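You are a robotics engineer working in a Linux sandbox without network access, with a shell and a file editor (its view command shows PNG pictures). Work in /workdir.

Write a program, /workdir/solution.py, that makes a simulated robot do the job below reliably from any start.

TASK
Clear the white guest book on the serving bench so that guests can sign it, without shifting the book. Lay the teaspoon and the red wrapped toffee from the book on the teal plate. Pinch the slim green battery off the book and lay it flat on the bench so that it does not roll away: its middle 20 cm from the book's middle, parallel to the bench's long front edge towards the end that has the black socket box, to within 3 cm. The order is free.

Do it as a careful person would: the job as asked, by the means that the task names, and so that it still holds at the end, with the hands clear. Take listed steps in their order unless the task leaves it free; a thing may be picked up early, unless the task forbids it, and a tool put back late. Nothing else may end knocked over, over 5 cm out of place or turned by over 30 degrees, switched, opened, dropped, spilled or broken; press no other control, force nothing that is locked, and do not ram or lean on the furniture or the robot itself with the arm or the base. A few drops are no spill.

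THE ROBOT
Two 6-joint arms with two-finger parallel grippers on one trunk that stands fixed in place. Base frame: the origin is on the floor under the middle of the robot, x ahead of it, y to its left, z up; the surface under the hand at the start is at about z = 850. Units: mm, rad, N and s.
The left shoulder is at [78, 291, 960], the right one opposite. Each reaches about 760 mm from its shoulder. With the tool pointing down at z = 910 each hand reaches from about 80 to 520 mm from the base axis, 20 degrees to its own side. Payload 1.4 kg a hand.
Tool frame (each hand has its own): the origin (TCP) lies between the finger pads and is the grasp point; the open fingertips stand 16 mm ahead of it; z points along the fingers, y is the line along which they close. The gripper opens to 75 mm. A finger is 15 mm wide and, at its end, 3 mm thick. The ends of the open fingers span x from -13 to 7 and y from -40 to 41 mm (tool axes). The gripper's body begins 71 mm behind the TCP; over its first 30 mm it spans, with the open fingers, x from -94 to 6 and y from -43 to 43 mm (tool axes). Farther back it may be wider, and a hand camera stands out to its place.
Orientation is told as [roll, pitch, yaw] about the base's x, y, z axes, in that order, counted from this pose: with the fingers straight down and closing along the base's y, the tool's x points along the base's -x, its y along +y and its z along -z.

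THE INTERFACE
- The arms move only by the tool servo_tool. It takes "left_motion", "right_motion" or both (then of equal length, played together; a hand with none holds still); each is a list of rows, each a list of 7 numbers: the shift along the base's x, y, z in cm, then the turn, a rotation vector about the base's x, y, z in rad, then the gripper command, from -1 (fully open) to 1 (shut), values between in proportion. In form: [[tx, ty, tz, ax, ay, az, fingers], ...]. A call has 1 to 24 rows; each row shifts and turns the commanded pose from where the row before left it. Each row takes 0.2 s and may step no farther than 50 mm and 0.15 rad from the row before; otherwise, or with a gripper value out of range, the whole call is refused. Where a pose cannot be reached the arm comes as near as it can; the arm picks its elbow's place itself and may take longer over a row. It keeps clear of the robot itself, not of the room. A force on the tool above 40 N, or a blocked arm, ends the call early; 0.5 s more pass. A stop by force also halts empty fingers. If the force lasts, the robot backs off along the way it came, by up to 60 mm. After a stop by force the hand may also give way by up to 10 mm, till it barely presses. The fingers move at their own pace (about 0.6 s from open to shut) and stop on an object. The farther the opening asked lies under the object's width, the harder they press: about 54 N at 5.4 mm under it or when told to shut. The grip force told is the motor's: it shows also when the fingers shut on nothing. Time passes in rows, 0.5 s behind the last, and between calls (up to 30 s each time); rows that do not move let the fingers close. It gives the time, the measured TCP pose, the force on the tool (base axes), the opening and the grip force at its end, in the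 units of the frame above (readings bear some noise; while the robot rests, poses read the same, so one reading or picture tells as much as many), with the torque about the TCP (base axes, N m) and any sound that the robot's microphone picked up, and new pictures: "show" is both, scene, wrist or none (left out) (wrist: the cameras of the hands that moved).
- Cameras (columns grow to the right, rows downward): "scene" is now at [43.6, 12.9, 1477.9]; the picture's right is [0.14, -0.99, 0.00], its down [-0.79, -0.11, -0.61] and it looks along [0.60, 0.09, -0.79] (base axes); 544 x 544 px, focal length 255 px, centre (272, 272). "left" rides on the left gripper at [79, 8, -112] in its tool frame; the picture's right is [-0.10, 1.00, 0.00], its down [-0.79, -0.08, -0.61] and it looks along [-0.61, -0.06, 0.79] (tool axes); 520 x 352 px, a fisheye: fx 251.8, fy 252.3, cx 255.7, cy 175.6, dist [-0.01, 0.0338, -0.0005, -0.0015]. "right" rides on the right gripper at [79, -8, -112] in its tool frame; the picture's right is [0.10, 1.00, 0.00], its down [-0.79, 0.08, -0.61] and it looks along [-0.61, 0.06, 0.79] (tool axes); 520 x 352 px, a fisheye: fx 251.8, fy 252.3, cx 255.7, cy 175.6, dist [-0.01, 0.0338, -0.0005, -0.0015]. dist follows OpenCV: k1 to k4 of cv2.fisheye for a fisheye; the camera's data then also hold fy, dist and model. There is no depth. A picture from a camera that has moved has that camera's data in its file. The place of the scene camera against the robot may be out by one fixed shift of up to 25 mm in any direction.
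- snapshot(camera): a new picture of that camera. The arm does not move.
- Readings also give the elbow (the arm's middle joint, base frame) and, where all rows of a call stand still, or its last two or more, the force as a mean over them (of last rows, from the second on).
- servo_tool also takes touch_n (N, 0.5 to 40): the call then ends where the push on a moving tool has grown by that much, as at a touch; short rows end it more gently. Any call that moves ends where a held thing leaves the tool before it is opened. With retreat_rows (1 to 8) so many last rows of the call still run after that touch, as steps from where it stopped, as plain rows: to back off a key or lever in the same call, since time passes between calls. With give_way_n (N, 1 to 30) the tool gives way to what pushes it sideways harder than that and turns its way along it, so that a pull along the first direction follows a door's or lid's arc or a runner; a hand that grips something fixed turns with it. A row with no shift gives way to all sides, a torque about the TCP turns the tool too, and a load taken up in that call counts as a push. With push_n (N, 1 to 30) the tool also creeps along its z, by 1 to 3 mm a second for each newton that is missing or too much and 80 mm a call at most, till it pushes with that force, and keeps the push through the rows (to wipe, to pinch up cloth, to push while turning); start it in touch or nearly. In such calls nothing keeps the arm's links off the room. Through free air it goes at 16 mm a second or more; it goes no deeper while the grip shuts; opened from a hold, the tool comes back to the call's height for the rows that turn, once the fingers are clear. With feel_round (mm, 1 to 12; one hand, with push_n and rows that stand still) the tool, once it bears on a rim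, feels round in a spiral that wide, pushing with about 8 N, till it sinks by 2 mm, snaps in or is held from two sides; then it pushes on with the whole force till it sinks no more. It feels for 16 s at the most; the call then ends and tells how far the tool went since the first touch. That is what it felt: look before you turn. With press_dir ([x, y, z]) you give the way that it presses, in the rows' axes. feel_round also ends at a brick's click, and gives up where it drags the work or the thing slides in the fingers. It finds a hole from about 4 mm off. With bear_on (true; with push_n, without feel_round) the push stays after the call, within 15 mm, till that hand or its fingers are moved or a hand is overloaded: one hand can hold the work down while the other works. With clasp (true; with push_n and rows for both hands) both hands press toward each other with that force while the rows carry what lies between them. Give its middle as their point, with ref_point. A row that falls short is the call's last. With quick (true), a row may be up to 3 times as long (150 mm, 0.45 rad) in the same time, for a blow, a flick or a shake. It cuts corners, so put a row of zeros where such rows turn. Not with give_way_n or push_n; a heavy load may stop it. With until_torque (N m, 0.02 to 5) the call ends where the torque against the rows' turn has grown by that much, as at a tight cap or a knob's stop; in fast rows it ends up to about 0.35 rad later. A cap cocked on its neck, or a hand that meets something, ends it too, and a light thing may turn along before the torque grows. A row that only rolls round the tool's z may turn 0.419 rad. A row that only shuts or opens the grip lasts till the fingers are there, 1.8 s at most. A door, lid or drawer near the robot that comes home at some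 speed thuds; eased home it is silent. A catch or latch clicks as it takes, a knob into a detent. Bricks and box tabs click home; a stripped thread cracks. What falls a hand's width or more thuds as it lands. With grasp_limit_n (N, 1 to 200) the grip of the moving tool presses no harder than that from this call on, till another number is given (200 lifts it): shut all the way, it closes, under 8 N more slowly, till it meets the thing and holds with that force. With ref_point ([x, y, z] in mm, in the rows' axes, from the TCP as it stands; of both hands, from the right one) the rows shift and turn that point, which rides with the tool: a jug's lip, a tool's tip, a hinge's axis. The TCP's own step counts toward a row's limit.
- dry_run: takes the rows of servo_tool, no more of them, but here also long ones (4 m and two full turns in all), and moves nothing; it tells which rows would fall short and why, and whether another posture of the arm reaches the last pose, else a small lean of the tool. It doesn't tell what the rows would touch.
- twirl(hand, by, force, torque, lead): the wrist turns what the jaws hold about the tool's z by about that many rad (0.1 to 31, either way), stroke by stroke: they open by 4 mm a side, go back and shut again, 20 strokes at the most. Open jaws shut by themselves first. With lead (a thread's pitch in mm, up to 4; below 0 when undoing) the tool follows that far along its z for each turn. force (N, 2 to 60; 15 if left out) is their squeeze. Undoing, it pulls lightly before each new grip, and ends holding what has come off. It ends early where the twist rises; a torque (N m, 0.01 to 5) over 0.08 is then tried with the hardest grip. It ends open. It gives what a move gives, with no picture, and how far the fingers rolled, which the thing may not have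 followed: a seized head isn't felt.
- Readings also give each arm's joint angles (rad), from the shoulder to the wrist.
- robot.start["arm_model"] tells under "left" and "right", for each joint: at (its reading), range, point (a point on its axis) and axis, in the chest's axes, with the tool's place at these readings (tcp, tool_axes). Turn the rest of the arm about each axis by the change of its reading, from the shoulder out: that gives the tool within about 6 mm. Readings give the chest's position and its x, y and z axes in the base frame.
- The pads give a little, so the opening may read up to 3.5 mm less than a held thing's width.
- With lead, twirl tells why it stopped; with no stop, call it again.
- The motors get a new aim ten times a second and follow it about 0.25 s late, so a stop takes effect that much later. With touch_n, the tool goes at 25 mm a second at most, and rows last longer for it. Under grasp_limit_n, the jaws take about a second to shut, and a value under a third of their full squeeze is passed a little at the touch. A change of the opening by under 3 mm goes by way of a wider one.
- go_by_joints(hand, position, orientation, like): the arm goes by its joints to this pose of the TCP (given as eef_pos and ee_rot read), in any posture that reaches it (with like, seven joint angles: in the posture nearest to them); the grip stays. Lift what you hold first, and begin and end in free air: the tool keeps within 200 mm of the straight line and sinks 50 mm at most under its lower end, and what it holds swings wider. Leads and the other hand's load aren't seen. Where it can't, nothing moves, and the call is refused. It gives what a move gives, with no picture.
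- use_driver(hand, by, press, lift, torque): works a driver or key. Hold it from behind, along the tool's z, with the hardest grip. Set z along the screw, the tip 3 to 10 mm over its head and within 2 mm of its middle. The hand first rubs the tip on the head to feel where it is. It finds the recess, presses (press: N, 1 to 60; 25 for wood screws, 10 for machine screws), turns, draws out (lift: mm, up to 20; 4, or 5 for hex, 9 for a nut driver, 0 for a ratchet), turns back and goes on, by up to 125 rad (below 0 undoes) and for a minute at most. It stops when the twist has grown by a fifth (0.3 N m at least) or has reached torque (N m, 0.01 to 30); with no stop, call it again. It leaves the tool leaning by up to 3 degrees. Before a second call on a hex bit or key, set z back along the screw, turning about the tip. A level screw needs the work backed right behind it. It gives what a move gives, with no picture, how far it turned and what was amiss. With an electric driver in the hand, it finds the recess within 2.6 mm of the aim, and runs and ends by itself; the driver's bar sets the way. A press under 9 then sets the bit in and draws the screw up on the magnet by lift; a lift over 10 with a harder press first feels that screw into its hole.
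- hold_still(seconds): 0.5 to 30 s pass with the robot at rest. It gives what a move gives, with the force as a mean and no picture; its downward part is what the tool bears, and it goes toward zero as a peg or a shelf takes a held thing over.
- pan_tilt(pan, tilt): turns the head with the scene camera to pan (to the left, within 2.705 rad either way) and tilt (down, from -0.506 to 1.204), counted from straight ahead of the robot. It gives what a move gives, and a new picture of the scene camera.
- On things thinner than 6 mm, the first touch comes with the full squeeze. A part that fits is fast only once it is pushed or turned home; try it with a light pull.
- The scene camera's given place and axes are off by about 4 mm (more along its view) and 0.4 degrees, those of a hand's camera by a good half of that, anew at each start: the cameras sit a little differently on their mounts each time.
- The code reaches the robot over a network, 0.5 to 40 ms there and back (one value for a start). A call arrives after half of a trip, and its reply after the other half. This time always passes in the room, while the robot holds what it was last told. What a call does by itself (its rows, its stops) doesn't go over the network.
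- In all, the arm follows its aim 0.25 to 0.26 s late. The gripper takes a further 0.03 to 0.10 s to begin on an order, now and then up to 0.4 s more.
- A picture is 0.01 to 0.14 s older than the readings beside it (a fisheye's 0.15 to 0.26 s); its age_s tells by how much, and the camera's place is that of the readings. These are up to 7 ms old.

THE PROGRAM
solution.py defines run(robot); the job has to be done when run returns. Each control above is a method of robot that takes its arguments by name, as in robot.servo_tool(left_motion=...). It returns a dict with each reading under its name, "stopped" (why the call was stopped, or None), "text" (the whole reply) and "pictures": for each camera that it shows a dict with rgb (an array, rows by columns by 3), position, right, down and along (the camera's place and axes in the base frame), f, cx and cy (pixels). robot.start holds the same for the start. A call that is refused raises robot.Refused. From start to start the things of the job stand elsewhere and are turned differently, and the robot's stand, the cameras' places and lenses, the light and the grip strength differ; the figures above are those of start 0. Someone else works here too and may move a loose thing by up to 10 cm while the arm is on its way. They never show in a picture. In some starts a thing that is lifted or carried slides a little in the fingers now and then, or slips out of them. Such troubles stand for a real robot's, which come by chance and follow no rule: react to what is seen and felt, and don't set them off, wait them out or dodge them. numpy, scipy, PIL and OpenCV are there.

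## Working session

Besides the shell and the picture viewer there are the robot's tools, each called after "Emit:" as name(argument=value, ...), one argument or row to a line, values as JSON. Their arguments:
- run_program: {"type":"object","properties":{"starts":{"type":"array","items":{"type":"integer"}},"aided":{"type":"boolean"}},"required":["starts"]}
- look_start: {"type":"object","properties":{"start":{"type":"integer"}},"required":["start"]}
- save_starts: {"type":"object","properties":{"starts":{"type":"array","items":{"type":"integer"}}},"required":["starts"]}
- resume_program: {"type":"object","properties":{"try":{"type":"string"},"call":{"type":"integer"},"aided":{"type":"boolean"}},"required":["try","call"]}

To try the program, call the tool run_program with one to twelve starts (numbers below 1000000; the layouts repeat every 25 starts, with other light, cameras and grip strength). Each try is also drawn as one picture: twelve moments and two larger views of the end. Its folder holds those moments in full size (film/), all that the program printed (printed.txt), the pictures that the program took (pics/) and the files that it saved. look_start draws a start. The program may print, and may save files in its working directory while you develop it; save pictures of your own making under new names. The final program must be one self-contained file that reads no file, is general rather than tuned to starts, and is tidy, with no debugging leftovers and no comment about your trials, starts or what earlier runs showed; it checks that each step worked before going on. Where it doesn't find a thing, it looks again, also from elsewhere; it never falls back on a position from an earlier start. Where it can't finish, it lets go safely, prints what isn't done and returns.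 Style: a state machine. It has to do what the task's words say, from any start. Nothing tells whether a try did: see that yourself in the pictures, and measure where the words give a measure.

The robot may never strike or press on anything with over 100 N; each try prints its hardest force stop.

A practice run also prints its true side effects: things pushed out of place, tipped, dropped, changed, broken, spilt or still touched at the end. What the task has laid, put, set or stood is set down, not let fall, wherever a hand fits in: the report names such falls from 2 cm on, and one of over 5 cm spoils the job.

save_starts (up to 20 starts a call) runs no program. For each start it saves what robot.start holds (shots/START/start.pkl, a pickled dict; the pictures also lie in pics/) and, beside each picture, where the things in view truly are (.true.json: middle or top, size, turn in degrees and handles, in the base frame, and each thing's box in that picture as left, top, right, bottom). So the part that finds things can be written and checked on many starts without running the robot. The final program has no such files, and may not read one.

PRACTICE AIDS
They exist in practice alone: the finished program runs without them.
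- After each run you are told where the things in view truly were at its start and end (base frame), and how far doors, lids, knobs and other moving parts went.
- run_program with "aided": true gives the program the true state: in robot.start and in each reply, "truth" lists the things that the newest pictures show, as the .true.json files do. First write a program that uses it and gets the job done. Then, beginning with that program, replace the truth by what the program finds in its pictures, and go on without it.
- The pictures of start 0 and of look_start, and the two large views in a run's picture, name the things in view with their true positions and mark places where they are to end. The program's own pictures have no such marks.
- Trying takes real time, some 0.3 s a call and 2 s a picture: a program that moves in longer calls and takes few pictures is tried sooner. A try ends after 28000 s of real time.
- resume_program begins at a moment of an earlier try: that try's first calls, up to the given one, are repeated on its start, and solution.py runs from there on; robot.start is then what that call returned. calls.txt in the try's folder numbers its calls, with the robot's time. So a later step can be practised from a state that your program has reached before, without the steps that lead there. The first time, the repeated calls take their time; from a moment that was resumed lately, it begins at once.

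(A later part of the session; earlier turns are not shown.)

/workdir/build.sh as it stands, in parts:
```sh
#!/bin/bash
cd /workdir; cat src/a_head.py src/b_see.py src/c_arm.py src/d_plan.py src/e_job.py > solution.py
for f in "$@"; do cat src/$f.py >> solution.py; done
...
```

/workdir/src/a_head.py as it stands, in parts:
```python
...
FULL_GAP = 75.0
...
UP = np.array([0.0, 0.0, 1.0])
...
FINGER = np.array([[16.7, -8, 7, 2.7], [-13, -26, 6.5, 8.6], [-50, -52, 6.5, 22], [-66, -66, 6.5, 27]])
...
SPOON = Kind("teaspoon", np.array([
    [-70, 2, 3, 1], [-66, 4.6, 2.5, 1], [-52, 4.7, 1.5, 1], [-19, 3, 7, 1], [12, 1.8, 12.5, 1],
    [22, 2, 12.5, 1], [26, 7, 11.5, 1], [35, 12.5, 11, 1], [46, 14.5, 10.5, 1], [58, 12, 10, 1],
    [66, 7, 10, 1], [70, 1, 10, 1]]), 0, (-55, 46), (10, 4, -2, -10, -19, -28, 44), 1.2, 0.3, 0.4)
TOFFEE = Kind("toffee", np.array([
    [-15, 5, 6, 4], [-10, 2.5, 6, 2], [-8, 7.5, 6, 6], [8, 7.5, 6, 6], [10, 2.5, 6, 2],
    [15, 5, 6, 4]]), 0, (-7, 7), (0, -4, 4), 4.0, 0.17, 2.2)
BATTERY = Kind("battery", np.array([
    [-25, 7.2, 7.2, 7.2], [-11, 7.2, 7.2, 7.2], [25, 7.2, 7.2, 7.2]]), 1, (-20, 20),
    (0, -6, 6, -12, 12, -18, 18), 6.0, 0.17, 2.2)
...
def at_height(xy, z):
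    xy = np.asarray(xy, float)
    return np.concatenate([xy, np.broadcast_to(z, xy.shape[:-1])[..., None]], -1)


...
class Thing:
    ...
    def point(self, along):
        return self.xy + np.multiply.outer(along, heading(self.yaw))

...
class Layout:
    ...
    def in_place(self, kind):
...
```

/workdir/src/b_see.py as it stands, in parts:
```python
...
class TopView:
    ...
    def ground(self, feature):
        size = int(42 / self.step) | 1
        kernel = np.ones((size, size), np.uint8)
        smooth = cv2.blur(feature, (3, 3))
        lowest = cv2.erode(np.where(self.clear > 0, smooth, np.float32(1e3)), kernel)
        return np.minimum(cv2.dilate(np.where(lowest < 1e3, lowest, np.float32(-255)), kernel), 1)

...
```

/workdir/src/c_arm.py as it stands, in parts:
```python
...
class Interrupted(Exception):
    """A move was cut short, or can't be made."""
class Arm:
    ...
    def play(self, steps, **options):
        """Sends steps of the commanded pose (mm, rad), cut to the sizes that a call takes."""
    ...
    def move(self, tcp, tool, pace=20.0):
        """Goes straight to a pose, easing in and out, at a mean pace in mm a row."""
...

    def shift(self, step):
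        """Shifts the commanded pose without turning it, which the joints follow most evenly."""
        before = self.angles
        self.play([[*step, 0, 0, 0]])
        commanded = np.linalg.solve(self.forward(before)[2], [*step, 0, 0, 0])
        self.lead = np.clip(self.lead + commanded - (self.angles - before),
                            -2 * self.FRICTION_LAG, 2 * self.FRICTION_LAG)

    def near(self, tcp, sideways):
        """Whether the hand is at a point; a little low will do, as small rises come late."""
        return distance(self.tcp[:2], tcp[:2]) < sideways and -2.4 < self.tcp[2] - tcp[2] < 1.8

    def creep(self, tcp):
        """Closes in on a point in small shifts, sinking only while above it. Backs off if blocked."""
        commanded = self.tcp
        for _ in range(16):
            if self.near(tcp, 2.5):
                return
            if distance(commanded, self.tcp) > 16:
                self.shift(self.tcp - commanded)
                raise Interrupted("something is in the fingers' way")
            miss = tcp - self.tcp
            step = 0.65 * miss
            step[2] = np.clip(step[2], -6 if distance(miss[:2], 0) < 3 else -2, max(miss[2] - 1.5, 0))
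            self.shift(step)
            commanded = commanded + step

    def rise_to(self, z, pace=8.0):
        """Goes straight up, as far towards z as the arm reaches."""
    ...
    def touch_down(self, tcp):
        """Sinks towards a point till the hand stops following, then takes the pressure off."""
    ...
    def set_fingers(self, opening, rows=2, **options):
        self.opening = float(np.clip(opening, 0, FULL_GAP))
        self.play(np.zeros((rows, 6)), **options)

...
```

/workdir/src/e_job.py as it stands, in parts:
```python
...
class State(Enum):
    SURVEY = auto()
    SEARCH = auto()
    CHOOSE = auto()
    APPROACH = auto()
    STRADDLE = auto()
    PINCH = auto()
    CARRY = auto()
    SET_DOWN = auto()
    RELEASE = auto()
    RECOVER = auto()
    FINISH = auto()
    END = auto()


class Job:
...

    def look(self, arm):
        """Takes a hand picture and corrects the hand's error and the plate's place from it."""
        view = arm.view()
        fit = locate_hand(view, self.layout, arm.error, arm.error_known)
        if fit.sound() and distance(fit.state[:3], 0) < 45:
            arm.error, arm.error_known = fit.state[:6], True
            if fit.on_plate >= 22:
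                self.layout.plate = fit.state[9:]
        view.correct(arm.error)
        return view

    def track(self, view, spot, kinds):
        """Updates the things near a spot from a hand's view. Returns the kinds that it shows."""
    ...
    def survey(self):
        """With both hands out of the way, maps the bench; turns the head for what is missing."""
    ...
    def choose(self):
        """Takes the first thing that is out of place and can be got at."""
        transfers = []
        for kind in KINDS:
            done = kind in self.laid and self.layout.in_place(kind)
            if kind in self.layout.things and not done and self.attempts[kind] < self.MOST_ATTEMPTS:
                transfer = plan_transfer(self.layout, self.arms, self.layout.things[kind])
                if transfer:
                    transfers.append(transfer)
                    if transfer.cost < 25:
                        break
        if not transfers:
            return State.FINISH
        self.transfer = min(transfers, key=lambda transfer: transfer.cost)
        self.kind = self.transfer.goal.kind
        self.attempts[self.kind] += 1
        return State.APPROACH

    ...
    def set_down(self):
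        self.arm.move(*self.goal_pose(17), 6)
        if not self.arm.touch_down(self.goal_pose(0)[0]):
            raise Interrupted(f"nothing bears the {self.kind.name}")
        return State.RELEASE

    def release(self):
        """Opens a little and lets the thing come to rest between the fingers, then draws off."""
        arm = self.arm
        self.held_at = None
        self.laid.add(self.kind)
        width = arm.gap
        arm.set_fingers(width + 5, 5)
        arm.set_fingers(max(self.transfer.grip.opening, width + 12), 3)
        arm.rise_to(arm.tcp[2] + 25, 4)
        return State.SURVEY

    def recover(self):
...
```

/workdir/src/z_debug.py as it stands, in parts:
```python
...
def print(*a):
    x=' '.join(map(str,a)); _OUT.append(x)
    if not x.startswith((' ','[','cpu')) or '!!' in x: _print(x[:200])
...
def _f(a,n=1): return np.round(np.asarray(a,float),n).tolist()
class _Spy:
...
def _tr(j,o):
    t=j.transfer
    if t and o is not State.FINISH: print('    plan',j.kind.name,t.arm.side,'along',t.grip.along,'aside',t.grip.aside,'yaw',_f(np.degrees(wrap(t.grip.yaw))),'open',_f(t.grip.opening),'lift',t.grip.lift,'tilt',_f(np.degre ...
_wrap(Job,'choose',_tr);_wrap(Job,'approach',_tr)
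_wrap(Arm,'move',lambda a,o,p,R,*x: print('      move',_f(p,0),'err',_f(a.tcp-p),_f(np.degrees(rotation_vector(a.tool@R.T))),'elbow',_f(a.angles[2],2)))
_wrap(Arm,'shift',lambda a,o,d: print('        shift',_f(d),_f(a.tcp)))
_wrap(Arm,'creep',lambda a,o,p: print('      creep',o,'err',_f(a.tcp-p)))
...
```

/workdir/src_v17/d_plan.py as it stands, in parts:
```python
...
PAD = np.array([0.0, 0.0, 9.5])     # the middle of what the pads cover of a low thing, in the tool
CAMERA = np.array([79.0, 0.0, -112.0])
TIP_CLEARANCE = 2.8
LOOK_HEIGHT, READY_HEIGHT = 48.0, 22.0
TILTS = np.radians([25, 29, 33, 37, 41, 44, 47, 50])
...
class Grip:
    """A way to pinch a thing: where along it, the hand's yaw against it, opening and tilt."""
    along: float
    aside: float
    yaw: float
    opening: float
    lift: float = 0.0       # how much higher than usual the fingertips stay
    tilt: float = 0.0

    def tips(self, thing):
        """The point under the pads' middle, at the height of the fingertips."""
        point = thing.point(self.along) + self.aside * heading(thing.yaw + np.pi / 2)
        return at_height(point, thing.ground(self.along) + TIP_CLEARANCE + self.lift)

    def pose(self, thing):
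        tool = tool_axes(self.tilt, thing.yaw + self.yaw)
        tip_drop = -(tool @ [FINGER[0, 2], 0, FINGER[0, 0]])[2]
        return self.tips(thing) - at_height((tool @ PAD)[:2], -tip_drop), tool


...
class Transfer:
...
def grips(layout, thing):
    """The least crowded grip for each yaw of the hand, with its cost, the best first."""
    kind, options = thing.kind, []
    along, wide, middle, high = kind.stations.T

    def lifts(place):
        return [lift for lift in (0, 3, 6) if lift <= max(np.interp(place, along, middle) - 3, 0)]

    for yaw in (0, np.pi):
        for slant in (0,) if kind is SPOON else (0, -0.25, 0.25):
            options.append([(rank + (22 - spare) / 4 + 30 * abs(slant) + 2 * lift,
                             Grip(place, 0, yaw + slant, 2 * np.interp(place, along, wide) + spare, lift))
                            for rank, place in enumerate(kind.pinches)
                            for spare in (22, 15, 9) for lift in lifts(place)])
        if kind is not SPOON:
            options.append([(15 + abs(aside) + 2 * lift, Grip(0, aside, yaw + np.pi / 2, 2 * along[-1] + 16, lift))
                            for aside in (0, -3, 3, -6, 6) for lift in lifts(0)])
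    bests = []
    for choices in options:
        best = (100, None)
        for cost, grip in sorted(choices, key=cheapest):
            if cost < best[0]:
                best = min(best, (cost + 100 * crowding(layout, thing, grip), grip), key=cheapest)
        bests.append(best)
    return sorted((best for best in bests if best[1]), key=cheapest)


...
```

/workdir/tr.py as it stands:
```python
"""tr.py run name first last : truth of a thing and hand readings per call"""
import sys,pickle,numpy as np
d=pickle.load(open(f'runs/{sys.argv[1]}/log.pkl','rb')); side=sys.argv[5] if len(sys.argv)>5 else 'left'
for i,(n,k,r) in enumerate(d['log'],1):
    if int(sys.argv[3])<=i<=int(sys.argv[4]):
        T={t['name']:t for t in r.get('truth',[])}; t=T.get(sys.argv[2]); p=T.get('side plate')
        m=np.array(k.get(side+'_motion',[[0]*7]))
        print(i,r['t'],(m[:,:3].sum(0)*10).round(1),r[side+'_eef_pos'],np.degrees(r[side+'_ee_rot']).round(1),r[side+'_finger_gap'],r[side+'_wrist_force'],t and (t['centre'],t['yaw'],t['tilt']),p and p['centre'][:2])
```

```bash
cd /workdir && python3 tr.py 018_start16 teaspoon 62 120 | cut -c1-175 | awk 'NR<6 || NR>12'; echo;  awk '/plan toffee/{f=1} f' runs/018_start19/trace.txt | grep -v -e look -e sight | cut -c1-125 | tail -32; python3 tr.py 018_start19 teaspoon 74 110 | cut -c1-175
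```

```text
62 90.2 [0. 0. 0.] [466.6, 107.4, 875.6] [  5.  -22.2  -6.7] 25.7 [-4.0, 3.1, 0.5] ([459.0, 104.0, 868.0], 0.0, 0) [432.0, 258.0]
63 94.5 [0. 0. 0.] [468.2, 105.4, 875.5] [  4.9 -22.5  -6.3] 4.5 [-4.4, 2.9, 1.0] ([459.0, 102.0, 868.0], 1.0, 14) [432.0, 258.0]
64 96.3 [ 2.1  0.3 38.5] [466.4, 107.7, 900.1] [  5.1 -22.2  -6.5] 4.5 [0.6, 0.0, -2.0] ([457.0, 103.0, 892.0], 1.0, 15) [432.0, 258.0]
65 99.2 [-22.9 156.4  -5. ] [444.1, 261.9, 901.4] [  4.4 -21.9  -6.7] 4.5 [4.6, -1.4, -0.1] ([436.0, 260.0, 896.0], 1.0, 15) [432.0, 258.0]
66 100.0 [0. 0. 0.] [444.1, 261.9, 901.3] [  4.4 -21.9  -6.7] 4.5 [4.4, -1.5, -0.5] ([436.0, 260.0, 896.0], 1.0, 15) [432.0, 258.0]
74 106.7 [ 0.  0. -2.] [446.0, 260.9, 869.5] [  3.  -21.6  -6.1] 4.5 [2.9, 0.0, 2.1] ([438.0, 259.0, 864.0], 1.0, 14) [432.0, 258.0]
75 107.4 [ 0.  0. -2.] [447.1, 260.4, 869.1] [  3.  -21.9  -6.1] 4.5 [0.9, -0.3, 2.4] ([439.0, 259.0, 864.0], 1.0, 13) [432.0, 258.0]
76 108.2 [ 0.  0. -2.] [447.8, 260.4, 868.7] [  3.  -22.1  -6.1] 4.5 [-0.4, 0.1, 4.0] ([440.0, 259.0, 863.0], 1.0, 13) [432.0, 258.0]
77 108.9 [0.  0.  4.7] [447.8, 260.3, 868.9] [  3.  -22.1  -6.1] 4.5 [-1.7, 0.4, 1.0] ([440.0, 259.0, 863.0], 1.0, 13) [432.0, 258.0]
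78 110.6 [0. 0. 0.] [446.8, 260.5, 868.8] [  2.9 -21.7  -6.1] 9.1 [-3.3, 0.3, -0.2] ([440.0, 259.0, 863.0], 1.0, 15) [432.0, 258.0]
79 111.9 [0. 0. 0.] [446.9, 260.8, 868.8] [  3.1 -21.7  -6.2] 25.9 [-0.3, -0.5, 1.0] ([440.0, 259.0, 863.0], 1.0, 15) [432.0, 258.0]
80 113.8 [ 5.7 -0.6 37.4] [449.2, 260.2, 895.6] [  2.9 -22.1  -6.1] 25.9 [-0.1, 0.2, -2.5] ([440.0, 259.0, 863.0], 1.0, 15) [432.0, 258.0]
81 115.4 [ 0.7 -0.1 36.2] [450.8, 260.2, 931.7] [  2.9 -22.5  -6.1] 25.9 [-1.9, 0.3, -2.9] ([440.0, 259.0, 863.0], 1.0, 15) [432.0, 258.0]
82 116.7 [-73.4  11.6  28.3] [381.8, 270.3, 967.6] [  2.8 -22.8  -6.1] 25.9 [3.0, -1.2, -0.4] ([440.0, 259.0, 863.0], 1.0, 15) [432.0, 258.0]
83 119.0 [-84.  197.3  36.8] [293.5, 465.7, 1002.0] [ 3.5 -9.1 11.9] 75.1 [-1.7, -2.8, -0.9] ([440.0, 259.0, 863.0], 1.0, 15) [432.0, 258.0]
84 120.0 [0 0 0] [293.5, 465.8, 1002.1] [ 3.5 -9.1 11.9] 75.1 [-2.1, -0.9, -2.3] ([440.0, 259.0, 863.0], 1.0, 15) [432.0, 258.0]
85 126.0 [ 113.9 -383.9  -55.3] [407.6, 86.1, 950.6] [  2.9 -21.8  -6. ] 75.1 [-7.3, 6.2, -3.6] ([440.0, 259.0, 863.0], 1.0, 15) [432.0, 258.0]
86 128.1 [ 48.3 -33.3 -36.3] [457.4, 52.6, 914.1] [  3.3 -21.6  -5.8] 38.9 [4.2, -2.8, 1.4] ([440.0, 259.0, 863.0], 1.0, 15) [432.0, 258.0]
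87 129.3 [0. 0. 0.] [457.6, 51.9, 914.1] [  3.3 -21.8  -5.9] 36.3 [1.4, -1.0, 1.0] ([440.0, 259.0, 863.0], 1.0, 15) [432.0, 258.0]
88 131.2 [-1.1  3.7 -8.2] [455.4, 55.1, 899.1] [  4.2 -22.4  -6.4] 36.3 [5.7, -3.5, 0.9] ([440.0, 259.0, 863.0], 1.0, 15) [432.0, 258.0]
89 132.0 [0. 0. 0.] [455.4, 55.2, 899.0] [  4.2 -22.4  -6.4] 36.3 [3.6, -3.2, 0.5] ([440.0, 259.0, 863.0], 1.0, 15) [432.0, 258.0]
90 133.3 [ 0.3 -0.5 -6. ] [455.1, 54.3, 894.6] [  4.1 -22.7  -6.4] 36.3 [4.1, -2.3, 2.3] ([440.0, 259.0, 863.0], 1.0, 15) [432.0, 258.0]
91 134.1 [ 0.5  0.  -6. ] [455.4, 53.8, 891.6] [  4.  -22.9  -6.4] 36.3 [2.8, -1.8, 0.5] ([440.0, 259.0, 863.0], 1.0, 15) [432.0, 258.0]
92 134.8 [ 0.3  0.4 -6. ] [456.6, 53.9, 887.5] [  3.8 -23.2  -6.3] 36.3 [0.3, 0.0, 0.1] ([440.0, 259.0, 863.0], 1.0, 15) [432.0, 258.0]
93 135.5 [-0.5  0.3 -6. ] [456.5, 53.1, 883.6] [  3.7 -23.5  -6.3] 36.3 [3.6, -2.3, 1.9] ([440.0, 259.0, 863.0], 1.0, 15) [432.0, 258.0]
94 136.2 [-0.4  0.8 -3.4] [456.4, 53.6, 880.6] [  3.6 -23.5  -6.2] 36.3 [1.3, -1.0, 1.0] ([440.0, 259.0, 863.0], 1.0, 15) [432.0, 258.0]
95 136.9 [-0.4  0.5 -1.5] [455.9, 55.3, 878.0] [  3.7 -23.4  -6.1] 36.3 [5.7, -5.0, 0.9] ([440.0, 259.0, 863.0], 1.0, 15) [432.0, 258.0]
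96 137.6 [0. 0. 0.] [455.1, 54.9, 877.5] [  3.7 -23.4  -6.2] 36.3 [1.2, -1.2, 0.8] ([440.0, 259.0, 863.0], 1.0, 15) [432.0, 258.0]
97 141.2 [0. 0. 0.] [455.9, 55.0, 875.9] [  4.  -23.6  -6.5] 14.1 [-1.0, 0.9, -0.2] ([440.0, 259.0, 863.0], 1.0, 15) [432.0, 258.0]
98 142.7 [ 2.4 -2.  35.6] [456.4, 56.6, 900.7] [  4.2 -23.3  -6.4] 14.1 [-4.7, 3.1, -3.3] ([440.0, 259.0, 863.0], 1.0, 15) [432.0, 258.0]
99 145.9 [-28.2 163.4  -6.2] [429.8, 216.4, 902.9] [  4.3 -22.9  -5.8] 14.1 [4.4, -2.5, -0.2] ([440.0, 259.0, 863.0], 1.0, 15) [432.0, 258.0]
100 146.6 [0. 0. 0.] [429.8, 216.4, 902.9] [  4.3 -22.9  -5.8] 14.1 [4.4, -1.7, 0.6] ([440.0, 259.0, 863.0], 1.0, 15) [432.0, 258.0]
101 148.6 [ -4.   -1.5 -21.8] [427.6, 215.5, 887.8] [  3.7 -21.6  -5.8] 14.1 [-1.1, -0.5, 1.0] ([440.0, 259.0, 863.0], 1.0, 15) [432.0, 258.0]
102 149.3 [-0.1 -0.1 -3.5] [426.6, 215.8, 884.4] [  3.8 -21.6  -5.8] 14.1 [0.4, -0.7, 1.0] ([440.0, 259.0, 863.0], 1.0, 15) [432.0, 258.0]
103 150.0 [ 0.4 -0.3 -3.5] [427.2, 215.7, 880.7] [  3.8 -21.5  -5.8] 14.1 [0.6, 0.0, 1.9] ([440.0, 259.0, 863.0], 1.0, 15) [432.0, 258.0]
104 150.7 [ 0.1 -0.2 -3.5] [427.8, 215.4, 876.9] [  3.8 -21.5  -5.8] 14.1 [-1.0, -1.1, 1.4] ([440.0, 259.0, 863.0], 1.0, 15) [432.0, 258.0]
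105 151.4 [-0.2 -0.1 -2. ] [427.5, 215.8, 875.1] [  3.7 -21.5  -5.7] 14.1 [-1.4, -0.2, 2.0] ([440.0, 259.0, 863.0], 1.0, 15) [432.0, 258.0]
106 152.2 [ 0.  0. -2.] [428.0, 215.6, 873.1] [  3.7 -21.6  -5.7] 14.1 [0.3, -0.5, 1.8] ([440.0, 259.0, 863.0], 1.0, 15) [432.0, 258.0]
107 152.9 [ 0.  0. -2.] [427.7, 215.5, 871.1] [  3.7 -21.6  -5.8] 14.1 [-0.3, 0.7, 1.3] ([440.0, 259.0, 863.0], 1.0, 15) [432.0, 258.0]
108 153.6 [ 0.  0. -2.] [427.0, 215.7, 869.2] [  3.7 -21.6  -5.7] 14.1 [0.9, -0.7, 2.1] ([440.0, 259.0, 863.0], 1.0, 15) [432.0, 258.0]
109 154.3 [ 0.  0. -2.] [428.1, 215.7, 869.2] [  3.7 -21.8  -5.7] 14.1 [1.7, -1.7, 2.9] ([440.0, 259.0, 863.0], 1.0, 15) [432.0, 258.0]
110 155.0 [ 0.  0. -2.] [429.0, 215.3, 869.1] [  3.7 -22.1  -5.7] 14.1 [0.1, -0.6, 4.3] ([440.0, 259.0, 863.0], 1.0, 15) [432.0, 258.0]
111 155.8 [0.  0.  4.2] [429.0, 215.3, 869.2] [  3.7 -22.1  -5.7] 14.1 [-1.1, -0.4, 2.3] ([440.0, 259.0, 863.0], 1.0, 15) [432.0, 258.0]
112 157.3 [0. 0. 0.] [429.0, 215.0, 869.0] [  3.5 -22.   -5.7] 18.7 [-1.3, 0.4, 1.4] ([440.0, 258.0, 863.0], 1.0, 15) [432.0, 258.0]
113 158.6 [0. 0. 0.] [428.9, 216.8, 869.3] [  3.8 -22.   -5.7] 36.4 [-1.2, 0.2, 1.6] ([440.0, 257.0, 863.0], 1.0, 16) [432.0, 256.0]
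114 160.5 [ 6.3 -1.5 37.8] [429.9, 215.4, 895.1] [  3.5 -22.4  -5.4] 36.6 [0.4, 0.4, -3.0] ([440.0, 257.0, 863.0], 2.0, 16) [432.0, 256.0]
115 162.1 [-0.  -0.2 36.4] [430.0, 214.8, 930.3] [  3.4 -22.6  -5.5] 36.6 [-0.2, 0.5, -1.4] ([440.0, 257.0, 863.0], 2.0, 16) [432.0, 256.0]
116 163.4 [-72.4  20.1  29. ] [363.0, 233.5, 969.8] [  3.1 -23.1  -5.2] 36.6 [3.8, -0.9, 1.2] ([440.0, 257.0, 863.0], 2.0, 16) [432.0, 256.0]
117 165.9 [-65.2 234.5  36.2] [293.1, 466.4, 1004.2] [ 4.3 -9.4 11.9] 74.6 [-2.6, -2.1, -1.8] ([440.0, 257.0, 863.0], 2.0, 16) [432.0, 256.0]
118 167.0 [0 0 0] [293.1, 466.4, 1004.3] [ 4.3 -9.4 11.9] 74.6 [-2.8, -2.1, -1.2] ([440.0, 257.0, 863.0], 2.0, 16) [432.0, 256.0]

[123.7 #84] PINCH
      fingers 0.0 gap 14.2 21.1 [501.3, 35.0, 881.4]
[127.3 #85] CARRY
      move [501.0, 35.0, 904.0] err [0.3, -0.8, 3.2] [-0.2, 0.1, -0.1] elbow 1.08
      move [509.0, 189.0, 904.0] err [-0.0, 0.4, -0.7] [0.2, 0.1, -0.2] elbow 1.53
[132.6 #88] SET_DOWN
      move [508.0, 188.0, 893.0] err [-0.2, 0.9, 1.1] [-0.1, -0.3, -0.2] elbow 1.55
        shift [0.1, -0.4, -3.5] [507.9, 189.1, 890.8]
        shift [0.1, -0.3, -3.5] [508.6, 188.6, 886.6]
        shift [-0.3, -0.1, -3.5] [507.6, 188.9, 883.1]
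        shift [0.2, -0.2, -2.0] [507.4, 188.6, 880.5]
        shift [0.0, -0.0, -2.0] [507.8, 189.4, 879.2]
        shift [0.0, -0.0, -2.0] [508.3, 188.7, 877.0]
        shift [-0.0, -0.0, -2.0] [508.3, 188.7, 875.9]
        shift [-0.0, -0.0, -2.0] [508.4, 189.2, 874.4]
        shift [-0.0, -0.0, -2.0] [508.6, 189.0, 874.4]
        shift [-0.0, -0.0, -2.0] [509.9, 188.0, 874.5]
        shift [0.0, 0.0, 6.0] [509.9, 188.3, 874.8]
      touch True z-expected [1.9, -0.1, -1.6] [6.7, 4.1, 2.8, 0.6, -0.5, -2.0, -2.0, -1.9, -1.6]
[142.7 #100] RELEASE
      fingers 19.2 gap 19.3 0.1 [508.0, 190.0, 873.1]
      fingers 37.0 gap 37.1 0.1 [508.4, 191.6, 873.4]
      move [508.0, 192.0, 898.0] err [3.0, -0.7, 0.8] [-0.6, -0.2, -0.2] elbow 1.53
[147.7 #103] SURVEY
      move [511.0, 191.0, 936.0] err [1.3, -2.5, 0.5] [-0.4, -0.1, -0.3] elbow 1.4
      move [445.0, 205.0, 971.0] err [-0.5, -1.8, 1.0] [-0.2, -0.2, -0.0] elbow 1.65
      move [290.0, 450.0, 1010.0] err [1.1, -1.4, -0.2] [-0.9, -0.3, -0.2] elbow 1.69
    survey book [505.9, 19.1] edge 0.5 141.9 tof [525.5, 191.3] 3.6 z856 s0.00 (true [523.0, 192.0, 862.0] 0 tilt 0) | tea [5
[154.7 #107] CHOOSE
[154.7 #107] FINISH
Done: the book is clear and all things are in place.
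cpu 23.4
74 108.4 [0 0 0] [296.6, 455.5, 1020.1] [  0.6 -16.3  13.9] 75.0 [-1.9, -2.5, -2.0] ([528.0, 240.0, 863.0], -1.0, 0) [520.0, 240.0]
75 114.2 [ 161.3 -387.4  -57.6] [459.1, 68.9, 963.3] [  2.2 -29.2  -2.9] 75.0 [-4.6, 4.0, -2.3] ([528.0, 240.0, 863.0], -1.0, 0) [520.0, 240.0]
76 115.8 [ 51.4 -28.9 -35.9] [510.6, 38.7, 930.5] [  2.  -29.8  -3. ] 46.9 [-0.7, 0.7, -0.7] ([528.0, 240.0, 863.0], -1.0, 0) [520.0, 240.0]
77 116.5 [0. 0. 0.] [510.5, 37.9, 930.4] [  2.  -29.8  -3.1] 39.0 [-3.4, 2.9, -0.5] ([528.0, 240.0, 863.0], -1.0, 0) [520.0, 240.0]
78 118.7 [ -6.5 -11.  -11.5] [503.8, 31.2, 906.6] [  0.8 -28.8  -3.4] 37.0 [2.9, -1.5, -1.0] ([528.0, 240.0, 863.0], -1.0, 0) [520.0, 240.0]
79 119.4 [0. 0. 0.] [503.8, 31.3, 906.7] [  0.8 -28.8  -3.4] 37.0 [4.6, -3.0, -0.2] ([528.0, 240.0, 863.0], -1.0, 0) [520.0, 240.0]
80 120.8 [ 0.6 -1.7 -6. ] [505.0, 29.1, 905.3] [  0.5 -29.2  -3.3] 37.0 [3.3, -1.5, -0.2] ([528.0, 240.0, 863.0], -1.0, 0) [520.0, 240.0]
81 121.5 [-0.2 -0.3 -6. ] [505.1, 28.8, 900.0] [  0.4 -29.3  -3.2] 37.0 [4.1, -3.4, 1.1] ([528.0, 240.0, 863.0], -1.0, 0) [520.0, 240.0]
82 122.2 [-0.3 -0.1 -6. ] [505.4, 28.1, 895.1] [  0.3 -29.5  -3.2] 37.0 [4.6, -2.9, 1.5] ([528.0, 240.0, 863.0], -1.0, 0) [520.0, 240.0]
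83 123.0 [-0.5  0.3 -3. ] [504.0, 29.3, 889.6] [  0.5 -29.2  -3.3] 37.0 [4.6, -2.7, 1.1] ([528.0, 240.0, 863.0], -1.0, 0) [520.0, 240.0]
84 123.7 [0. 0. 0.] [504.0, 29.3, 889.6] [  0.5 -29.2  -3.3] 37.0 [3.6, -3.3, 0.6] ([528.0, 240.0, 863.0], -1.0, 0) [520.0, 240.0]
85 127.3 [0. 0. 0.] [504.5, 28.8, 889.5] [  0.3 -29.4  -3.1] 14.2 [0.2, 0.6, -0.4] ([528.0, 240.0, 863.0], -1.0, 0) [520.0, 240.0]
86 128.9 [ 0.8 -0.2 29.9] [504.8, 28.0, 915.7] [  0.1 -29.3  -3.1] 14.2 [-1.2, 1.5, -2.9] ([528.0, 240.0, 863.0], -1.0, 0) [520.0, 240.0]
87 131.8 [  7.4 157.8  -6.7] [512.0, 183.0, 911.8] [  0.6 -29.3  -3.6] 14.2 [5.4, -2.3, 0.2] ([528.0, 240.0, 863.0], -1.0, 0) [520.0, 240.0]
88 132.6 [0. 0. 0.] [511.9, 183.1, 911.8] [  0.6 -29.3  -3.5] 14.2 [4.3, -2.1, 0.3] ([528.0, 240.0, 863.0], -1.0, 0) [520.0, 240.0]
89 134.6 [  2.2  10.5 -20.9] [514.9, 192.2, 903.0] [  1.8 -29.5  -4.1] 14.2 [-2.8, 0.5, 1.6] ([528.0, 240.0, 863.0], -1.0, 0) [520.0, 240.0]
90 135.3 [ 0.1 -0.4 -3.5] [515.0, 192.0, 899.3] [  1.8 -29.4  -4.1] 14.2 [-0.1, -0.1, 2.1] ([528.0, 240.0, 863.0], -1.0, 0) [520.0, 240.0]
91 136.1 [ 0.1 -0.3 -3.5] [515.7, 191.5, 895.1] [  1.8 -29.5  -4.1] 14.2 [1.3, -1.2, 3.3] ([528.0, 240.0, 863.0], -1.0, 0) [520.0, 240.0]
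92 136.8 [-0.3 -0.1 -3.5] [514.7, 191.8, 891.6] [  1.9 -29.4  -4.2] 14.2 [-0.2, 0.2, 1.6] ([528.0, 240.0, 863.0], -1.0, 0) [520.0, 240.0]
93 137.6 [ 0.2 -0.2 -2. ] [514.5, 191.5, 889.0] [  1.9 -29.4  -4.2] 14.2 [-0.2, 0.5, 0.2] ([528.0, 240.0, 863.0], -1.0, 0) [520.0, 240.0]
94 138.3 [ 0.  0. -2.] [514.9, 192.3, 887.7] [  1.8 -29.4  -4.1] 14.2 [-3.5, 0.2, 1.0] ([528.0, 240.0, 863.0], -1.0, 0) [520.0, 240.0]
95 139.0 [ 0.  0. -2.] [515.4, 191.6, 885.5] [  1.8 -29.4  -4.2] 14.2 [-1.0, -0.1, 2.5] ([528.0, 240.0, 863.0], -1.0, 0) [520.0, 240.0]
96 139.8 [ 0.  0. -2.] [515.4, 191.6, 884.4] [  1.8 -29.5  -4.2] 14.2 [0.4, -0.2, 2.2] ([528.0, 240.0, 863.0], -1.0, 0) [520.0, 240.0]
97 140.5 [ 0.  0. -2.] [515.5, 192.1, 882.9] [  1.8 -29.5  -4.1] 14.2 [1.0, -0.5, 3.7] ([528.0, 240.0, 863.0], -1.0, 0) [520.0, 240.0]
98 141.2 [ 0.  0. -2.] [515.7, 191.9, 882.9] [  1.8 -29.6  -4.1] 14.2 [0.3, -1.2, 4.4] ([528.0, 240.0, 863.0], -1.0, 0) [520.0, 240.0]
99 142.0 [ 0.  0. -2.] [517.0, 190.9, 883.0] [  1.8 -29.9  -4.1] 14.2 [0.3, 0.1, 2.9] ([528.0, 240.0, 863.0], -1.0, 0) [520.0, 240.0]
100 142.7 [0. 0. 6.] [517.0, 191.2, 883.3] [  1.8 -29.9  -4.1] 14.2 [-2.7, 1.0, 1.1] ([528.0, 240.0, 863.0], -1.0, 0) [520.0, 240.0]
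101 144.4 [0. 0. 0.] [515.1, 192.9, 881.6] [  2.3 -29.3  -4.1] 19.3 [-6.0, -0.3, 0.1] ([528.0, 240.0, 863.0], -1.0, 0) [520.0, 240.0]
102 145.8 [0. 0. 0.] [515.5, 194.5, 881.9] [  3.1 -29.5  -4.2] 37.1 [-3.5, 1.3, 0.3] ([528.0, 235.0, 863.0], 0.0, 16) [520.0, 237.0]
103 147.7 [ 5.5 -1.6 39.9] [518.5, 193.8, 907.7] [  2.5 -29.7  -4.1] 37.2 [-0.7, -0.1, -3.3] ([528.0, 235.0, 863.0], 0.0, 16) [520.0, 237.0]
104 149.3 [ 0.8 -1.4 37.3] [519.8, 191.3, 945.0] [  2.  -29.8  -4.2] 37.2 [-0.6, 0.0, -2.2] ([528.0, 235.0, 863.0], 0.0, 16) [520.0, 237.0]
105 150.6 [-71.9  16.   28. ] [451.3, 206.3, 980.5] [  1.8 -30.   -4.1] 37.2 [6.4, -1.8, 0.9] ([528.0, 235.0, 863.0], 0.0, 16) [520.0, 237.0]
106 153.6 [-149.9  245.7   36.6] [298.2, 451.5, 1018.3] [ -0.7 -15.9  14. ] 74.9 [0.9, 0.8, 0.0] ([528.0, 235.0, 863.0], 0.0, 16) [520.0, 237.0]
107 154.7 [0 0 0] [298.1, 451.7, 1018.3] [ -0.7 -15.9  14. ] 74.9 [-0.4, -1.7, -1.6] ([528.0, 235.0, 863.0], 0.0, 16) [520.0, 237.0]
```

```bash
cd /workdir && awk '/plan teaspoon/{f=1} /plan toffee/{f=0} f' runs/018_start16/trace.txt | sed -n '/STRADDLE/,/CARRY/p' | grep -e shift -e fingers -e move| cut -c1-100; echo; sed -n '/SET_DOWN/,/SURVEY/p' runs/018_start20/trace.txt | head -20 | cut -c1-100; python3 tr.py 018_start20 'aa battery' 24 36 right | cut -c1-150; cat src/x_spoon.py | head -12
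```

```text
      move [458.0, 91.0, 904.0] err [-0.6, 0.1, -1.6] [0.1, 0.1, 0.1] elbow 1.46
        shift [0.5, -1.0, -6.0] [460.4, 93.1, 893.8]
        shift [0.1, -0.7, -6.0] [460.0, 93.0, 887.9]
        shift [0.3, -0.6, -3.9] [460.3, 91.9, 884.7]
        shift [0.1, 0.1, -1.8] [461.5, 92.0, 883.4]
        shift [-0.0, -1.0, -0.3] [461.3, 92.6, 881.2]
        shift [-0.0, -1.0, -0.0] [461.3, 92.0, 880.9]
        shift [-0.0, -1.0, -0.0] [461.3, 92.5, 880.8]
        shift [-0.0, -1.0, -0.0] [461.2, 92.3, 879.5]
        shift [-0.0, -1.0, -0.0] [461.3, 92.6, 879.7]
        shift [-0.0, -1.0, -0.0] [461.4, 92.3, 879.7]
        shift [-0.0, -1.0, -0.0] [461.8, 91.4, 879.9]
      fingers 0.0 gap 4.5 25.7 [463.4, 89.4, 879.7]

[31.7 #17] SET_DOWN
      move [574.0, -249.0, 887.0] err [-1.4, 1.4, 2.5] [0.1, -0.1, 0.2] elbow 1.19
        shift [0.7, -0.7, -3.5] [572.9, -247.3, 887.6]
        shift [0.8, -0.7, -3.5] [573.1, -247.9, 882.7]
        shift [0.7, -0.4, -3.5] [574.4, -248.5, 880.2]
        shift [0.1, -0.1, -3.5] [577.3, -248.9, 879.5]
        shift [-1.4, 0.1, -3.5] [576.0, -249.0, 874.8]
        shift [-0.0, 0.0, -2.0] [575.3, -249.1, 872.0]
        shift [-0.0, 0.0, -2.0] [574.5, -249.0, 869.0]
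        shift [0.0, 0.0, -2.0] [574.7, -248.8, 868.6]
        shift [-0.0, 0.0, -2.0] [575.5, -248.6, 868.0]
        shift [-0.0, -0.0, -2.0] [576.3, -248.7, 867.8]
        shift [0.0, 0.0, 4.8] [576.3, -249.0, 867.8]
      touch True z-expected [1.8, -0.4, -2.6] [9.8, 9.1, 4.4, 1.6, -1.4, -1.8, -2.4, -2.6, -2.6]
[41.5 #29] RELEASE
      fingers 18.0 gap 18.2 0.1 [576.1, -248.9, 867.6]
      fingers 36.4 gap 36.2 0.0 [576.1, -249.0, 867.5]
      move [576.0, -249.0, 892.0] err [3.7, 0.4, 3.2] [0.1, -0.9, -0.1] elbow 1.16
[46.4 #32] SURVEY
[80.3 #50] SET_DOWN
24 37.9 [ 0.  0. -2.] [579.8, -264.0, 875.6] [ -0.7 -27.4  -3.5] 13.0 [1.7, 1.2, 2.1] ([586.0, -265.0, 861.0], 0.0, 23) [537.0, 209.0]
25 38.6 [ 0.  0. -2.] [579.0, -263.9, 872.6] [ -0.7 -27.3  -3.4] 13.0 [2.2, -0.1, 1.6] ([585.0, -265.0, 858.0], 0.0, 23) [537.0, 209.0]
26 39.4 [ 0.  0. -2.] [579.2, -263.7, 872.2] [ -0.7 -27.3  -3.4] 13.0 [-0.4, 0.0, 1.4] ([585.0, -265.0, 858.0], 0.0, 23) [537.0, 209.0]
27 40.1 [ 0.  0. -2.] [580.0, -263.5, 871.6] [ -0.7 -27.6  -3.4] 13.0 [1.1, 0.0, 1.2] ([586.0, -265.0, 857.0], 0.0, 23) [537.0, 209.0]
28 40.8 [ 0.  0. -2.] [580.8, -263.6, 871.4] [ -0.7 -27.8  -3.5] 13.0 [5.7, 0.3, 3.0] ([587.0, -265.0, 857.0], 0.0, 23) [537.0, 209.0]
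29 41.5 [0.  0.  4.8] [580.8, -263.9, 871.4] [ -0.6 -27.8  -3.5] 13.0 [-0.5, 0.0, 0.6] ([587.0, -265.0, 857.0], 0.0, 23) [537.0, 209.0]
30 43.1 [0. 0. 0.] [580.6, -263.8, 871.2] [ -0.3 -27.7  -3.4] 18.2 [1.9, 0.7, 1.7] ([587.0, -267.0, 857.0], 0.0, 31) [537.0, 209.0]
31 44.4 [0. 0. 0.] [580.6, -263.9, 871.1] [ -0.3 -27.7  -3.4] 36.2 [1.8, 0.2, 1.0] ([587.0, -272.0, 857.0], 0.0, 68) [537.0, 209.0]
32 46.4 [ 6.2  0.5 41.3] [584.3, -263.5, 899.3] [ -0.2 -28.5  -3.5] 36.2 [0.4, 0.1, -2.9] ([587.0, -272.0, 857.0], 0.0, 68) [537.0, 209.0]
33 48.1 [ 1.   0.2 33.7] [586.2, -263.6, 942.3] [ -0.1 -29.   -3.5] 36.2 [-8.6, -0.3, -4.2] ([587.0, -272.0, 857.0], 0.0, 68) [537.0, 209.0]
34 49.5 [-69.6  -6.5  36.8] [517.7, -270.2, 975.7] [ -0.1 -29.4  -3.6] 36.2 [8.9, 1.0, 2.4] ([587.0, -272.0, 857.0], 0.0, 68) [537.0, 209.0]
35 52.4 [-222.9 -194.9   40.9] [294.2, -464.6, 1013.8] [ -1.3 -10.6 -19.1] 74.9 [3.3, -0.2, 0.5] ([587.0, -272.0, 857.0], 0.0, 68) [537.0, 209.0]
36 53.5 [0 0 0] [294.3, -464.7, 1013.8] [ -1.3 -10.6 -19.1] 74.9 [0.8, -0.2, -1.9] ([587.0, -272.0, 857.0], 0.0, 68) [537.0, 209.0]


def run(robot):
    spy=_Spy(robot); job=Job(spy); line=[]
    def T(tag):
        t=spy.truth['teaspoon']; line.append(f"{tag} {t['tilt']}")
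        if tag in('start','off'): line.append(str([int(v) for v in np.array(t['centre'])-np.r_[spy.truth['side plate']['centre'][:2],0]]))
    try:
        job.survey(); job.kind=SPOON
        for along,off,dx,dy in TRIALS:
            object.__setattr__(SPOON,'pinches',(along,))
            job.transfer=plan_transfer(job.layout,job.arms,job.thing); arm=job.arm
```

```bash
cd /workdir && grep -B26 -m1 "^straddle" runs/018_start17/trace.txt | cut -c1-135; echo; grep -B42 -m1 "^straddle" runs/018_start21/trace.txt | cut -c1-135
```

```text
        shift [-0.0, -0.0, -2.0] [565.3, -222.8, 866.8]
        shift [0.0, 0.0, 5.9] [565.3, -223.0, 867.0]
      touch True z-expected [0.7, -0.1, -4.1] [3.8, 2.9, 1.0, -1.9, -2.8, -4.3, -4.3, -4.3, -4.1]
[44.9 #32] RELEASE
      fingers 18.3 gap 18.0 0.1 [565.7, -222.3, 867.2]
      fingers 36.4 gap 36.0 0.0 [566.0, -217.6, 867.7]
      move [566.0, -218.0, 893.0] err [1.0, -2.7, -0.8] [-0.6, -0.3, -0.2] elbow 1.17
[49.9 #35] SURVEY
      move [567.0, -220.0, 936.0] err [1.6, -2.1, 4.2] [-0.5, -0.7, -0.1] elbow 1.0
      move [499.0, -233.0, 971.0] err [1.4, -0.6, -0.5] [-0.1, 0.0, -0.0] elbow 1.37
      move [290.0, -450.0, 1010.0] err [1.1, -3.9, 2.0] [-1.1, -0.5, -0.2] elbow 1.68
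    survey book [570.3, -21.5] edge -0.5 142.8 bat [558.5, -223.1] 1.0 z850 s0.00 (true [564.0, -224.0, 857.0] 1 tilt 13) | tof [564.7,
[57.0 #39] CHOOSE
    plan teaspoon left along 10 aside 0 yaw 0.0 open 25.8 lift 0 tilt [33.0, 33.0] goal [563.5, 219.6] -0.5 cost 6.7
[57.0 #39] APPROACH
      move [522.0, 74.0, 955.0] err [-1.1, -0.1, 1.2] [-0.1, 0.2, -0.1] elbow 1.13
      move [576.0, 48.0, 920.0] err [0.5, 0.8, 1.6] [-0.0, -0.3, 0.1] elbow 0.66
    look 42 [7.9, 1.1, -4.3] [0.1, 1.5, -0.2] plate [-14.4, 242.1] 54 34 off 3  
    sight tea [561.1, 27.5] -7.2 z861 s0.50 (true [572.0, 25.0, 868.0] -9 tilt 13) | tof [564.7, -4.9] 178.8 z861 s0.83 (true [564.0, -
    plan teaspoon left along 10 aside 0 yaw 0.0 open 18.8 lift 0 tilt [33.0, 33.0] goal [561.8, 219.8] -7.2 cost 8.3
[65.4 #42] STRADDLE
      move [572.0, 25.0, 904.0] err [-1.0, 0.7, -3.9] [0.3, 0.3, 0.1] elbow 0.85
    look 44 [8.4, 4.7, -5.7] [0.3, 1.3, 0.2] plate [-15.3, 242.1] 73 30 off 2  
    sight tea [567.4, 26.0] -8.5 z861 s0.44 (true [572.0, 25.0, 868.0] -9 tilt 13) | tof [563.5, -4.6] 176.7 z861 s0.83 (true [564.0, -
        shift [4.5, -3.9, -2.0] [577.4, 24.3, 914.0]
        shift [1.4, -1.5, 17.5] [579.1, 23.4, 926.0]
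straddle: something is in the fingers' way

      touch True z-expected [1.5, 0.6, -0.6] [11.9, 10.6, 9.4, 4.8, 2.5, -0.2, -0.8, -0.8, -0.6]
[43.7 #29] RELEASE
      fingers 18.0 gap 18.2 0.1 [566.2, -184.3, 870.8]
      fingers 36.4 gap 36.1 0.0 [566.2, -184.3, 870.7]
      move [566.0, -184.0, 896.0] err [1.8, 0.5, -0.5] [0.1, -0.3, -0.0] elbow 1.39
[48.5 #32] SURVEY
      move [568.0, -184.0, 936.0] err [1.1, 0.6, -1.0] [0.0, 0.1, 0.0] elbow 1.26
      move [501.0, -199.0, 971.0] err [1.5, 0.6, 1.5] [0.2, -0.5, -0.1] elbow 1.56
      move [290.0, -450.0, 1010.0] err [-0.1, -0.3, 0.9] [-0.0, 0.0, 0.1] elbow 1.72
    survey book [572.0, 15.6] edge 0.0 143.0 bat [566.0, -177.7] 0.5 z850 s0.00 (true [567.0, -177.0, 857.0] 0 tilt 13) | tof [565.0, 3
[55.8 #36] CHOOSE
    plan teaspoon left along 10 aside 0 yaw 0.0 open 25.8 lift 0 tilt [29.0, 29.0] goal [564.8, 254.6] -0.2 cost 4.7
[55.8 #36] APPROACH
      move [522.0, 109.0, 955.0] err [-0.6, 1.2, -0.7] [0.0, 0.3, 0.3] elbow 1.11
      move [578.0, 86.0, 920.0] err [-0.3, 0.3, 0.2] [0.1, -0.1, 0.0] elbow 0.64
    look 39 [9.5, -6.2, 1.4] [1.5, -0.4, -2.4] plate [-13.9, 239.3] 57 33 off 1  
    sight tea [564.0, 91.6] -1.1 z861 s0.63 (true [564.0, 91.0, 868.0] 0 tilt 0) | tof [565.0, 36.0] -1.7 z861 s0.83 (true [564.0, 36.0
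    plan teaspoon left along 10 aside 0 yaw 0.0 open 25.8 lift 0 tilt [25.0, 25.0] goal [564.1, 254.7] -1.1 cost 2.8
[64.1 #39] STRADDLE
      move [578.0, 86.0, 904.0] err [-1.4, -1.1, -0.8] [0.2, 0.1, -0.3] elbow 0.67
    look 41 [8.5, -6.1, 0.9] [1.4, -0.7, -2.4] plate [-15.6, 239.1] 67 37 off 1  
    sight tea [564.2, 91.3] -0.5 z861 s0.64 (true [564.0, 91.0, 868.0] 0 tilt 0) | tof [564.0, 36.2] -1.1 z861 s0.84 (true [564.0, 36.0
        shift [1.7, 0.4, -6.0] [574.8, 85.9, 896.4]
        shift [2.2, -0.0, -2.0] [575.5, 86.4, 889.5]
        shift [1.8, -0.4, -5.0] [577.7, 86.3, 886.1]
        shift [0.3, -0.3, -2.8] [579.9, 86.1, 885.4]
        shift [-1.1, -0.2, -2.3] [578.8, 86.3, 879.9]
      creep None err [0.6, 0.5, -1.9]
    look 47 [8.7, -5.9, 0.5] [1.3, -0.5, -2.5] plate [-16.0, 239.1] 61 35 off 1  
    sight tea [564.2, 91.4] -0.2 z861 s0.53 (true [564.0, 91.0, 868.0] 0 tilt 0) | tof [564.0, 36.5] -1.3 z861 s0.84 (true [564.0, 36.0
        shift [-0.5, -0.4, 1.0] [578.8, 86.2, 879.6]
      creep None err [0.5, 0.3, -2.3]
    look 49 [8.9, -5.6, 0.4] [1.3, -0.5, -2.4] plate [-16.0, 239.1] 61 35 off 1  
    sight tea [564.2, 91.1] -0.4 z861 s0.53 (true [564.0, 91.0, 868.0] 0 tilt 0) | tof [564.0, 36.4] -1.9 z861 s0.84 (true [564.0, 36.0
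        shift [-0.5, -0.6, 1.0] [579.0, 86.4, 879.4]
        shift [-0.5, -0.5, 1.0] [578.9, 86.3, 879.4]
        shift [-0.4, -0.4, 1.0] [578.8, 85.6, 879.5]
        shift [-0.4, 0.0, 0.9] [578.7, 85.5, 879.5]
        shift [-0.3, 0.1, 0.9] [578.8, 85.7, 879.6]
      creep None err [0.6, 0.1, -2.3]
    look 55 [9.0, -4.8, 0.2] [1.4, -0.5, -2.3] plate [-15.7, 239.2] 61 36 off 1  
    sight tea [564.2, 91.2] -0.3 z861 s0.54 (true [564.0, 91.0, 868.0] 0 tilt 0) | tof [564.0, 36.4] -1.9 z861 s0.84 (true [564.0, 36.0
straddle: the fingers don't get round the teaspoon
```

```bash
cd /workdir && python3 - <<'EOF'
def sub(path,pairs):
    s=open(path).read()
    for a,b in pairs:
        assert s.count(a)==1,(path,a,s.count(a))
        s=s.replace(a,b)
    open(path,'w').write(s)
sub('src/d_plan.py',[
("TIP_CLEARANCE = 2.8\n","TIP = np.array([FINGER[0, 2], 0, FINGER[0, 0]])     # the lowest corner of a leaning finger\n"),
("    lift: float = 0.0       # how much higher than usual the fingertips stay\n","    clearance: float        # how high the fingertips stay over what the thing lies on\n"),
("thing.ground(self.along) + TIP_CLEARANCE + self.lift)","thing.ground(self.along) + self.clearance)"),
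("""        tip_drop = -(tool @ [FINGER[0, 2], 0, FINGER[0, 0]])[2]
        return self.tips(thing) - at_height((tool @ PAD)[:2], -tip_drop), tool
""","""        return self.tips(thing) - at_height((tool @ PAD)[:2], (tool @ TIP)[2]), tool
"""),
("""    def lifts(place):
        return [lift for lift in (0, 3, 6) if lift <= max(np.interp(place, along, middle) - 3, 0)]
""","""    def clearances(place):
        height = np.interp(place, along, middle)
        usual = min(0.55 * height, 5.5)
        return [(2 * (more - usual), more) for more in (usual, 5.8, 8.8) if usual <= more < height]
"""),
("""            options.append([(rank + (22 - spare) / 4 + 30 * abs(slant) + 2 * lift,
                             Grip(place, 0, yaw + slant, 2 * np.interp(place, along, wide) + spare, lift))
                            for rank, place in enumerate(kind.pinches)
                            for spare in (22, 15, 9) for lift in lifts(place)])
""","""            options.append([(rank + (22 - spare) / 4 + 30 * abs(slant) + extra,
                             Grip(place, 0, yaw + slant, 2 * np.interp(place, along, wide) + spare, clearance))
                            for rank, place in enumerate(kind.pinches)
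                            for spare in (22, 15, 9) for extra, clearance in clearances(place)])
"""),
("""            options.append([(15 + abs(aside) + 2 * lift, Grip(0, aside, yaw + np.pi / 2, 2 * along[-1] + 16, lift))
                            for aside in (0, -3, 3, -6, 6) for lift in lifts(0)])
""","""            options.append([(15 + abs(aside) + extra,
                             Grip(0, aside, yaw + np.pi / 2, 2 * along[-1] + 16, clearance))
                            for aside in (0, -3, 3, -6, 6) for extra, clearance in clearances(0)])
"""),
])
sub('src/c_arm.py',[
("    def shift(self, step):","    def shift(self, step, rows=1):"),
("        self.play([[*step, 0, 0, 0]])\n","        self.play([[*(step / rows), 0, 0, 0]] * rows)\n"),
("-2.4 < self.tcp[2] - tcp[2] < 1.8","-4 < self.tcp[2] - tcp[2] < 1.8"),
("max(miss[2] - 1.5, 0))","max(miss[2] - 3, 0))"),
])
sub('src/e_job.py',[
("    RELEASE = auto()\n","    RELEASE = auto()\n    LEVEL = auto()\n"),
("""            raise Interrupted(f"nothing bears the {self.kind.name}")
        return State.RELEASE
""","""            raise Interrupted(f"nothing bears the {self.kind.name}")
        self.layout.things[self.kind] = self.transfer.goal
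        return State.RELEASE
"""),
('''        """Opens a little and lets the thing come to rest between the fingers, then draws off."""
''','''        """Opens a little while easing off, lets the thing come to rest between the fingers, and rises."""
'''),
("""        arm.set_fingers(width + 5, 5)
        arm.set_fingers(max(self.transfer.grip.opening, width + 12), 3)
        arm.rise_to(arm.tcp[2] + 25, 4)
        return State.SURVEY
""",'''        for spare, rows in ((5, 6), (14, 3)):
            arm.opening = min(width + spare, FULL_GAP)
            arm.shift(3 * UP, rows)
        arm.rise_to(arm.tcp[2] + 25, 4)
        plate_done = self.kind is not BATTERY and self.done(SPOON) and self.done(TOFFEE)
        return State.LEVEL if plate_done else State.SURVEY

    def level(self):
        """Presses the spoon's handle lightly, since a spoon can come to rest rolled on its bowl."""
        arm, tool = self.arm, self.arm.tool
        if SPOON in self.track(self.look(arm), self.layout.plate, [SPOON]):
            spoon, foot = self.layout.things[SPOON], SPOON.feet[0]
            tcp = at_height(spoon.point(foot), spoon.ground(foot) + 0.5) - tool @ TIP
            arm.opening = 3
            arm.move(tcp + 25 * UP, tool, 8)
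            self.look(arm)
            arm.touch_down(tcp)
            arm.rise_to(arm.tcp[2] + 25, 4)
        return State.SURVEY
'''),
("""    def look(self, arm):""","""    def done(self, kind):
        return kind in self.laid and self.layout.in_place(kind)

    def look(self, arm):"""),
("""            done = kind in self.laid and self.layout.in_place(kind)
            if kind in self.layout.things and not done and""","""            if kind in self.layout.things and not self.done(kind) and"""),
])
sub('src/z_debug.py',[("'lift',t.grip.lift","'clear',_f(t.grip.clearance)"),("lambda a,o,d: print('        shift'","lambda a,o,d,*x: print('        shift'")])
EOF
cat > src/x_level.py <<'EOF'


def run(robot):
    spy=_Spy(robot); job=Job(spy)
    T=lambda tag: _print(tag,spy.truth['teaspoon'])
    try:
        job.survey(); job.kind=TOFFEE; arm=job.arms[0]
        g=Grip(0,0,0,28,3.3,TILTS[0]); tof=job.layout.things[TOFFEE]; tof=replace(tof,yaw=0.)
        job.transfer=Transfer(arm,g,tof,g.tilt,0)
        tcp,tool=g.pose(tof); arm.move(tcp+[-40,0,70],tool); arm.opening=28; arm.move(tcp+40*UP,tool); job.look(arm); arm.move(tcp+25*UP,tool)
        _print(spy.truth['teaspoon']['centre'],spy.truth['teaspoon']['tilt'])
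        job.level()
        _print(spy.truth['teaspoon']['centre'],spy.truth['teaspoon']['tilt'])
        job.survey()
    finally:
        _pk.dump(dict(start=robot.start,log=_LOG,ev=_EV),open('log.pkl','wb')); open('trace.txt','w').write('\n'.join(_OUT)+'\n')
EOF
./build.sh z_debug x_level; tail -3 runs/018_start16/calls.txt | cut -c1-100; tail -3 runs/018_start19/calls.txt | cut -c1-100
```

```text
1377 solution.py
116 163.4 s servo_tool
117 165.9 s servo_tool
118 167.0 s pan_tilt
105 150.6 s servo_tool
106 153.6 s servo_tool
107 154.7 s pan_tilt
```

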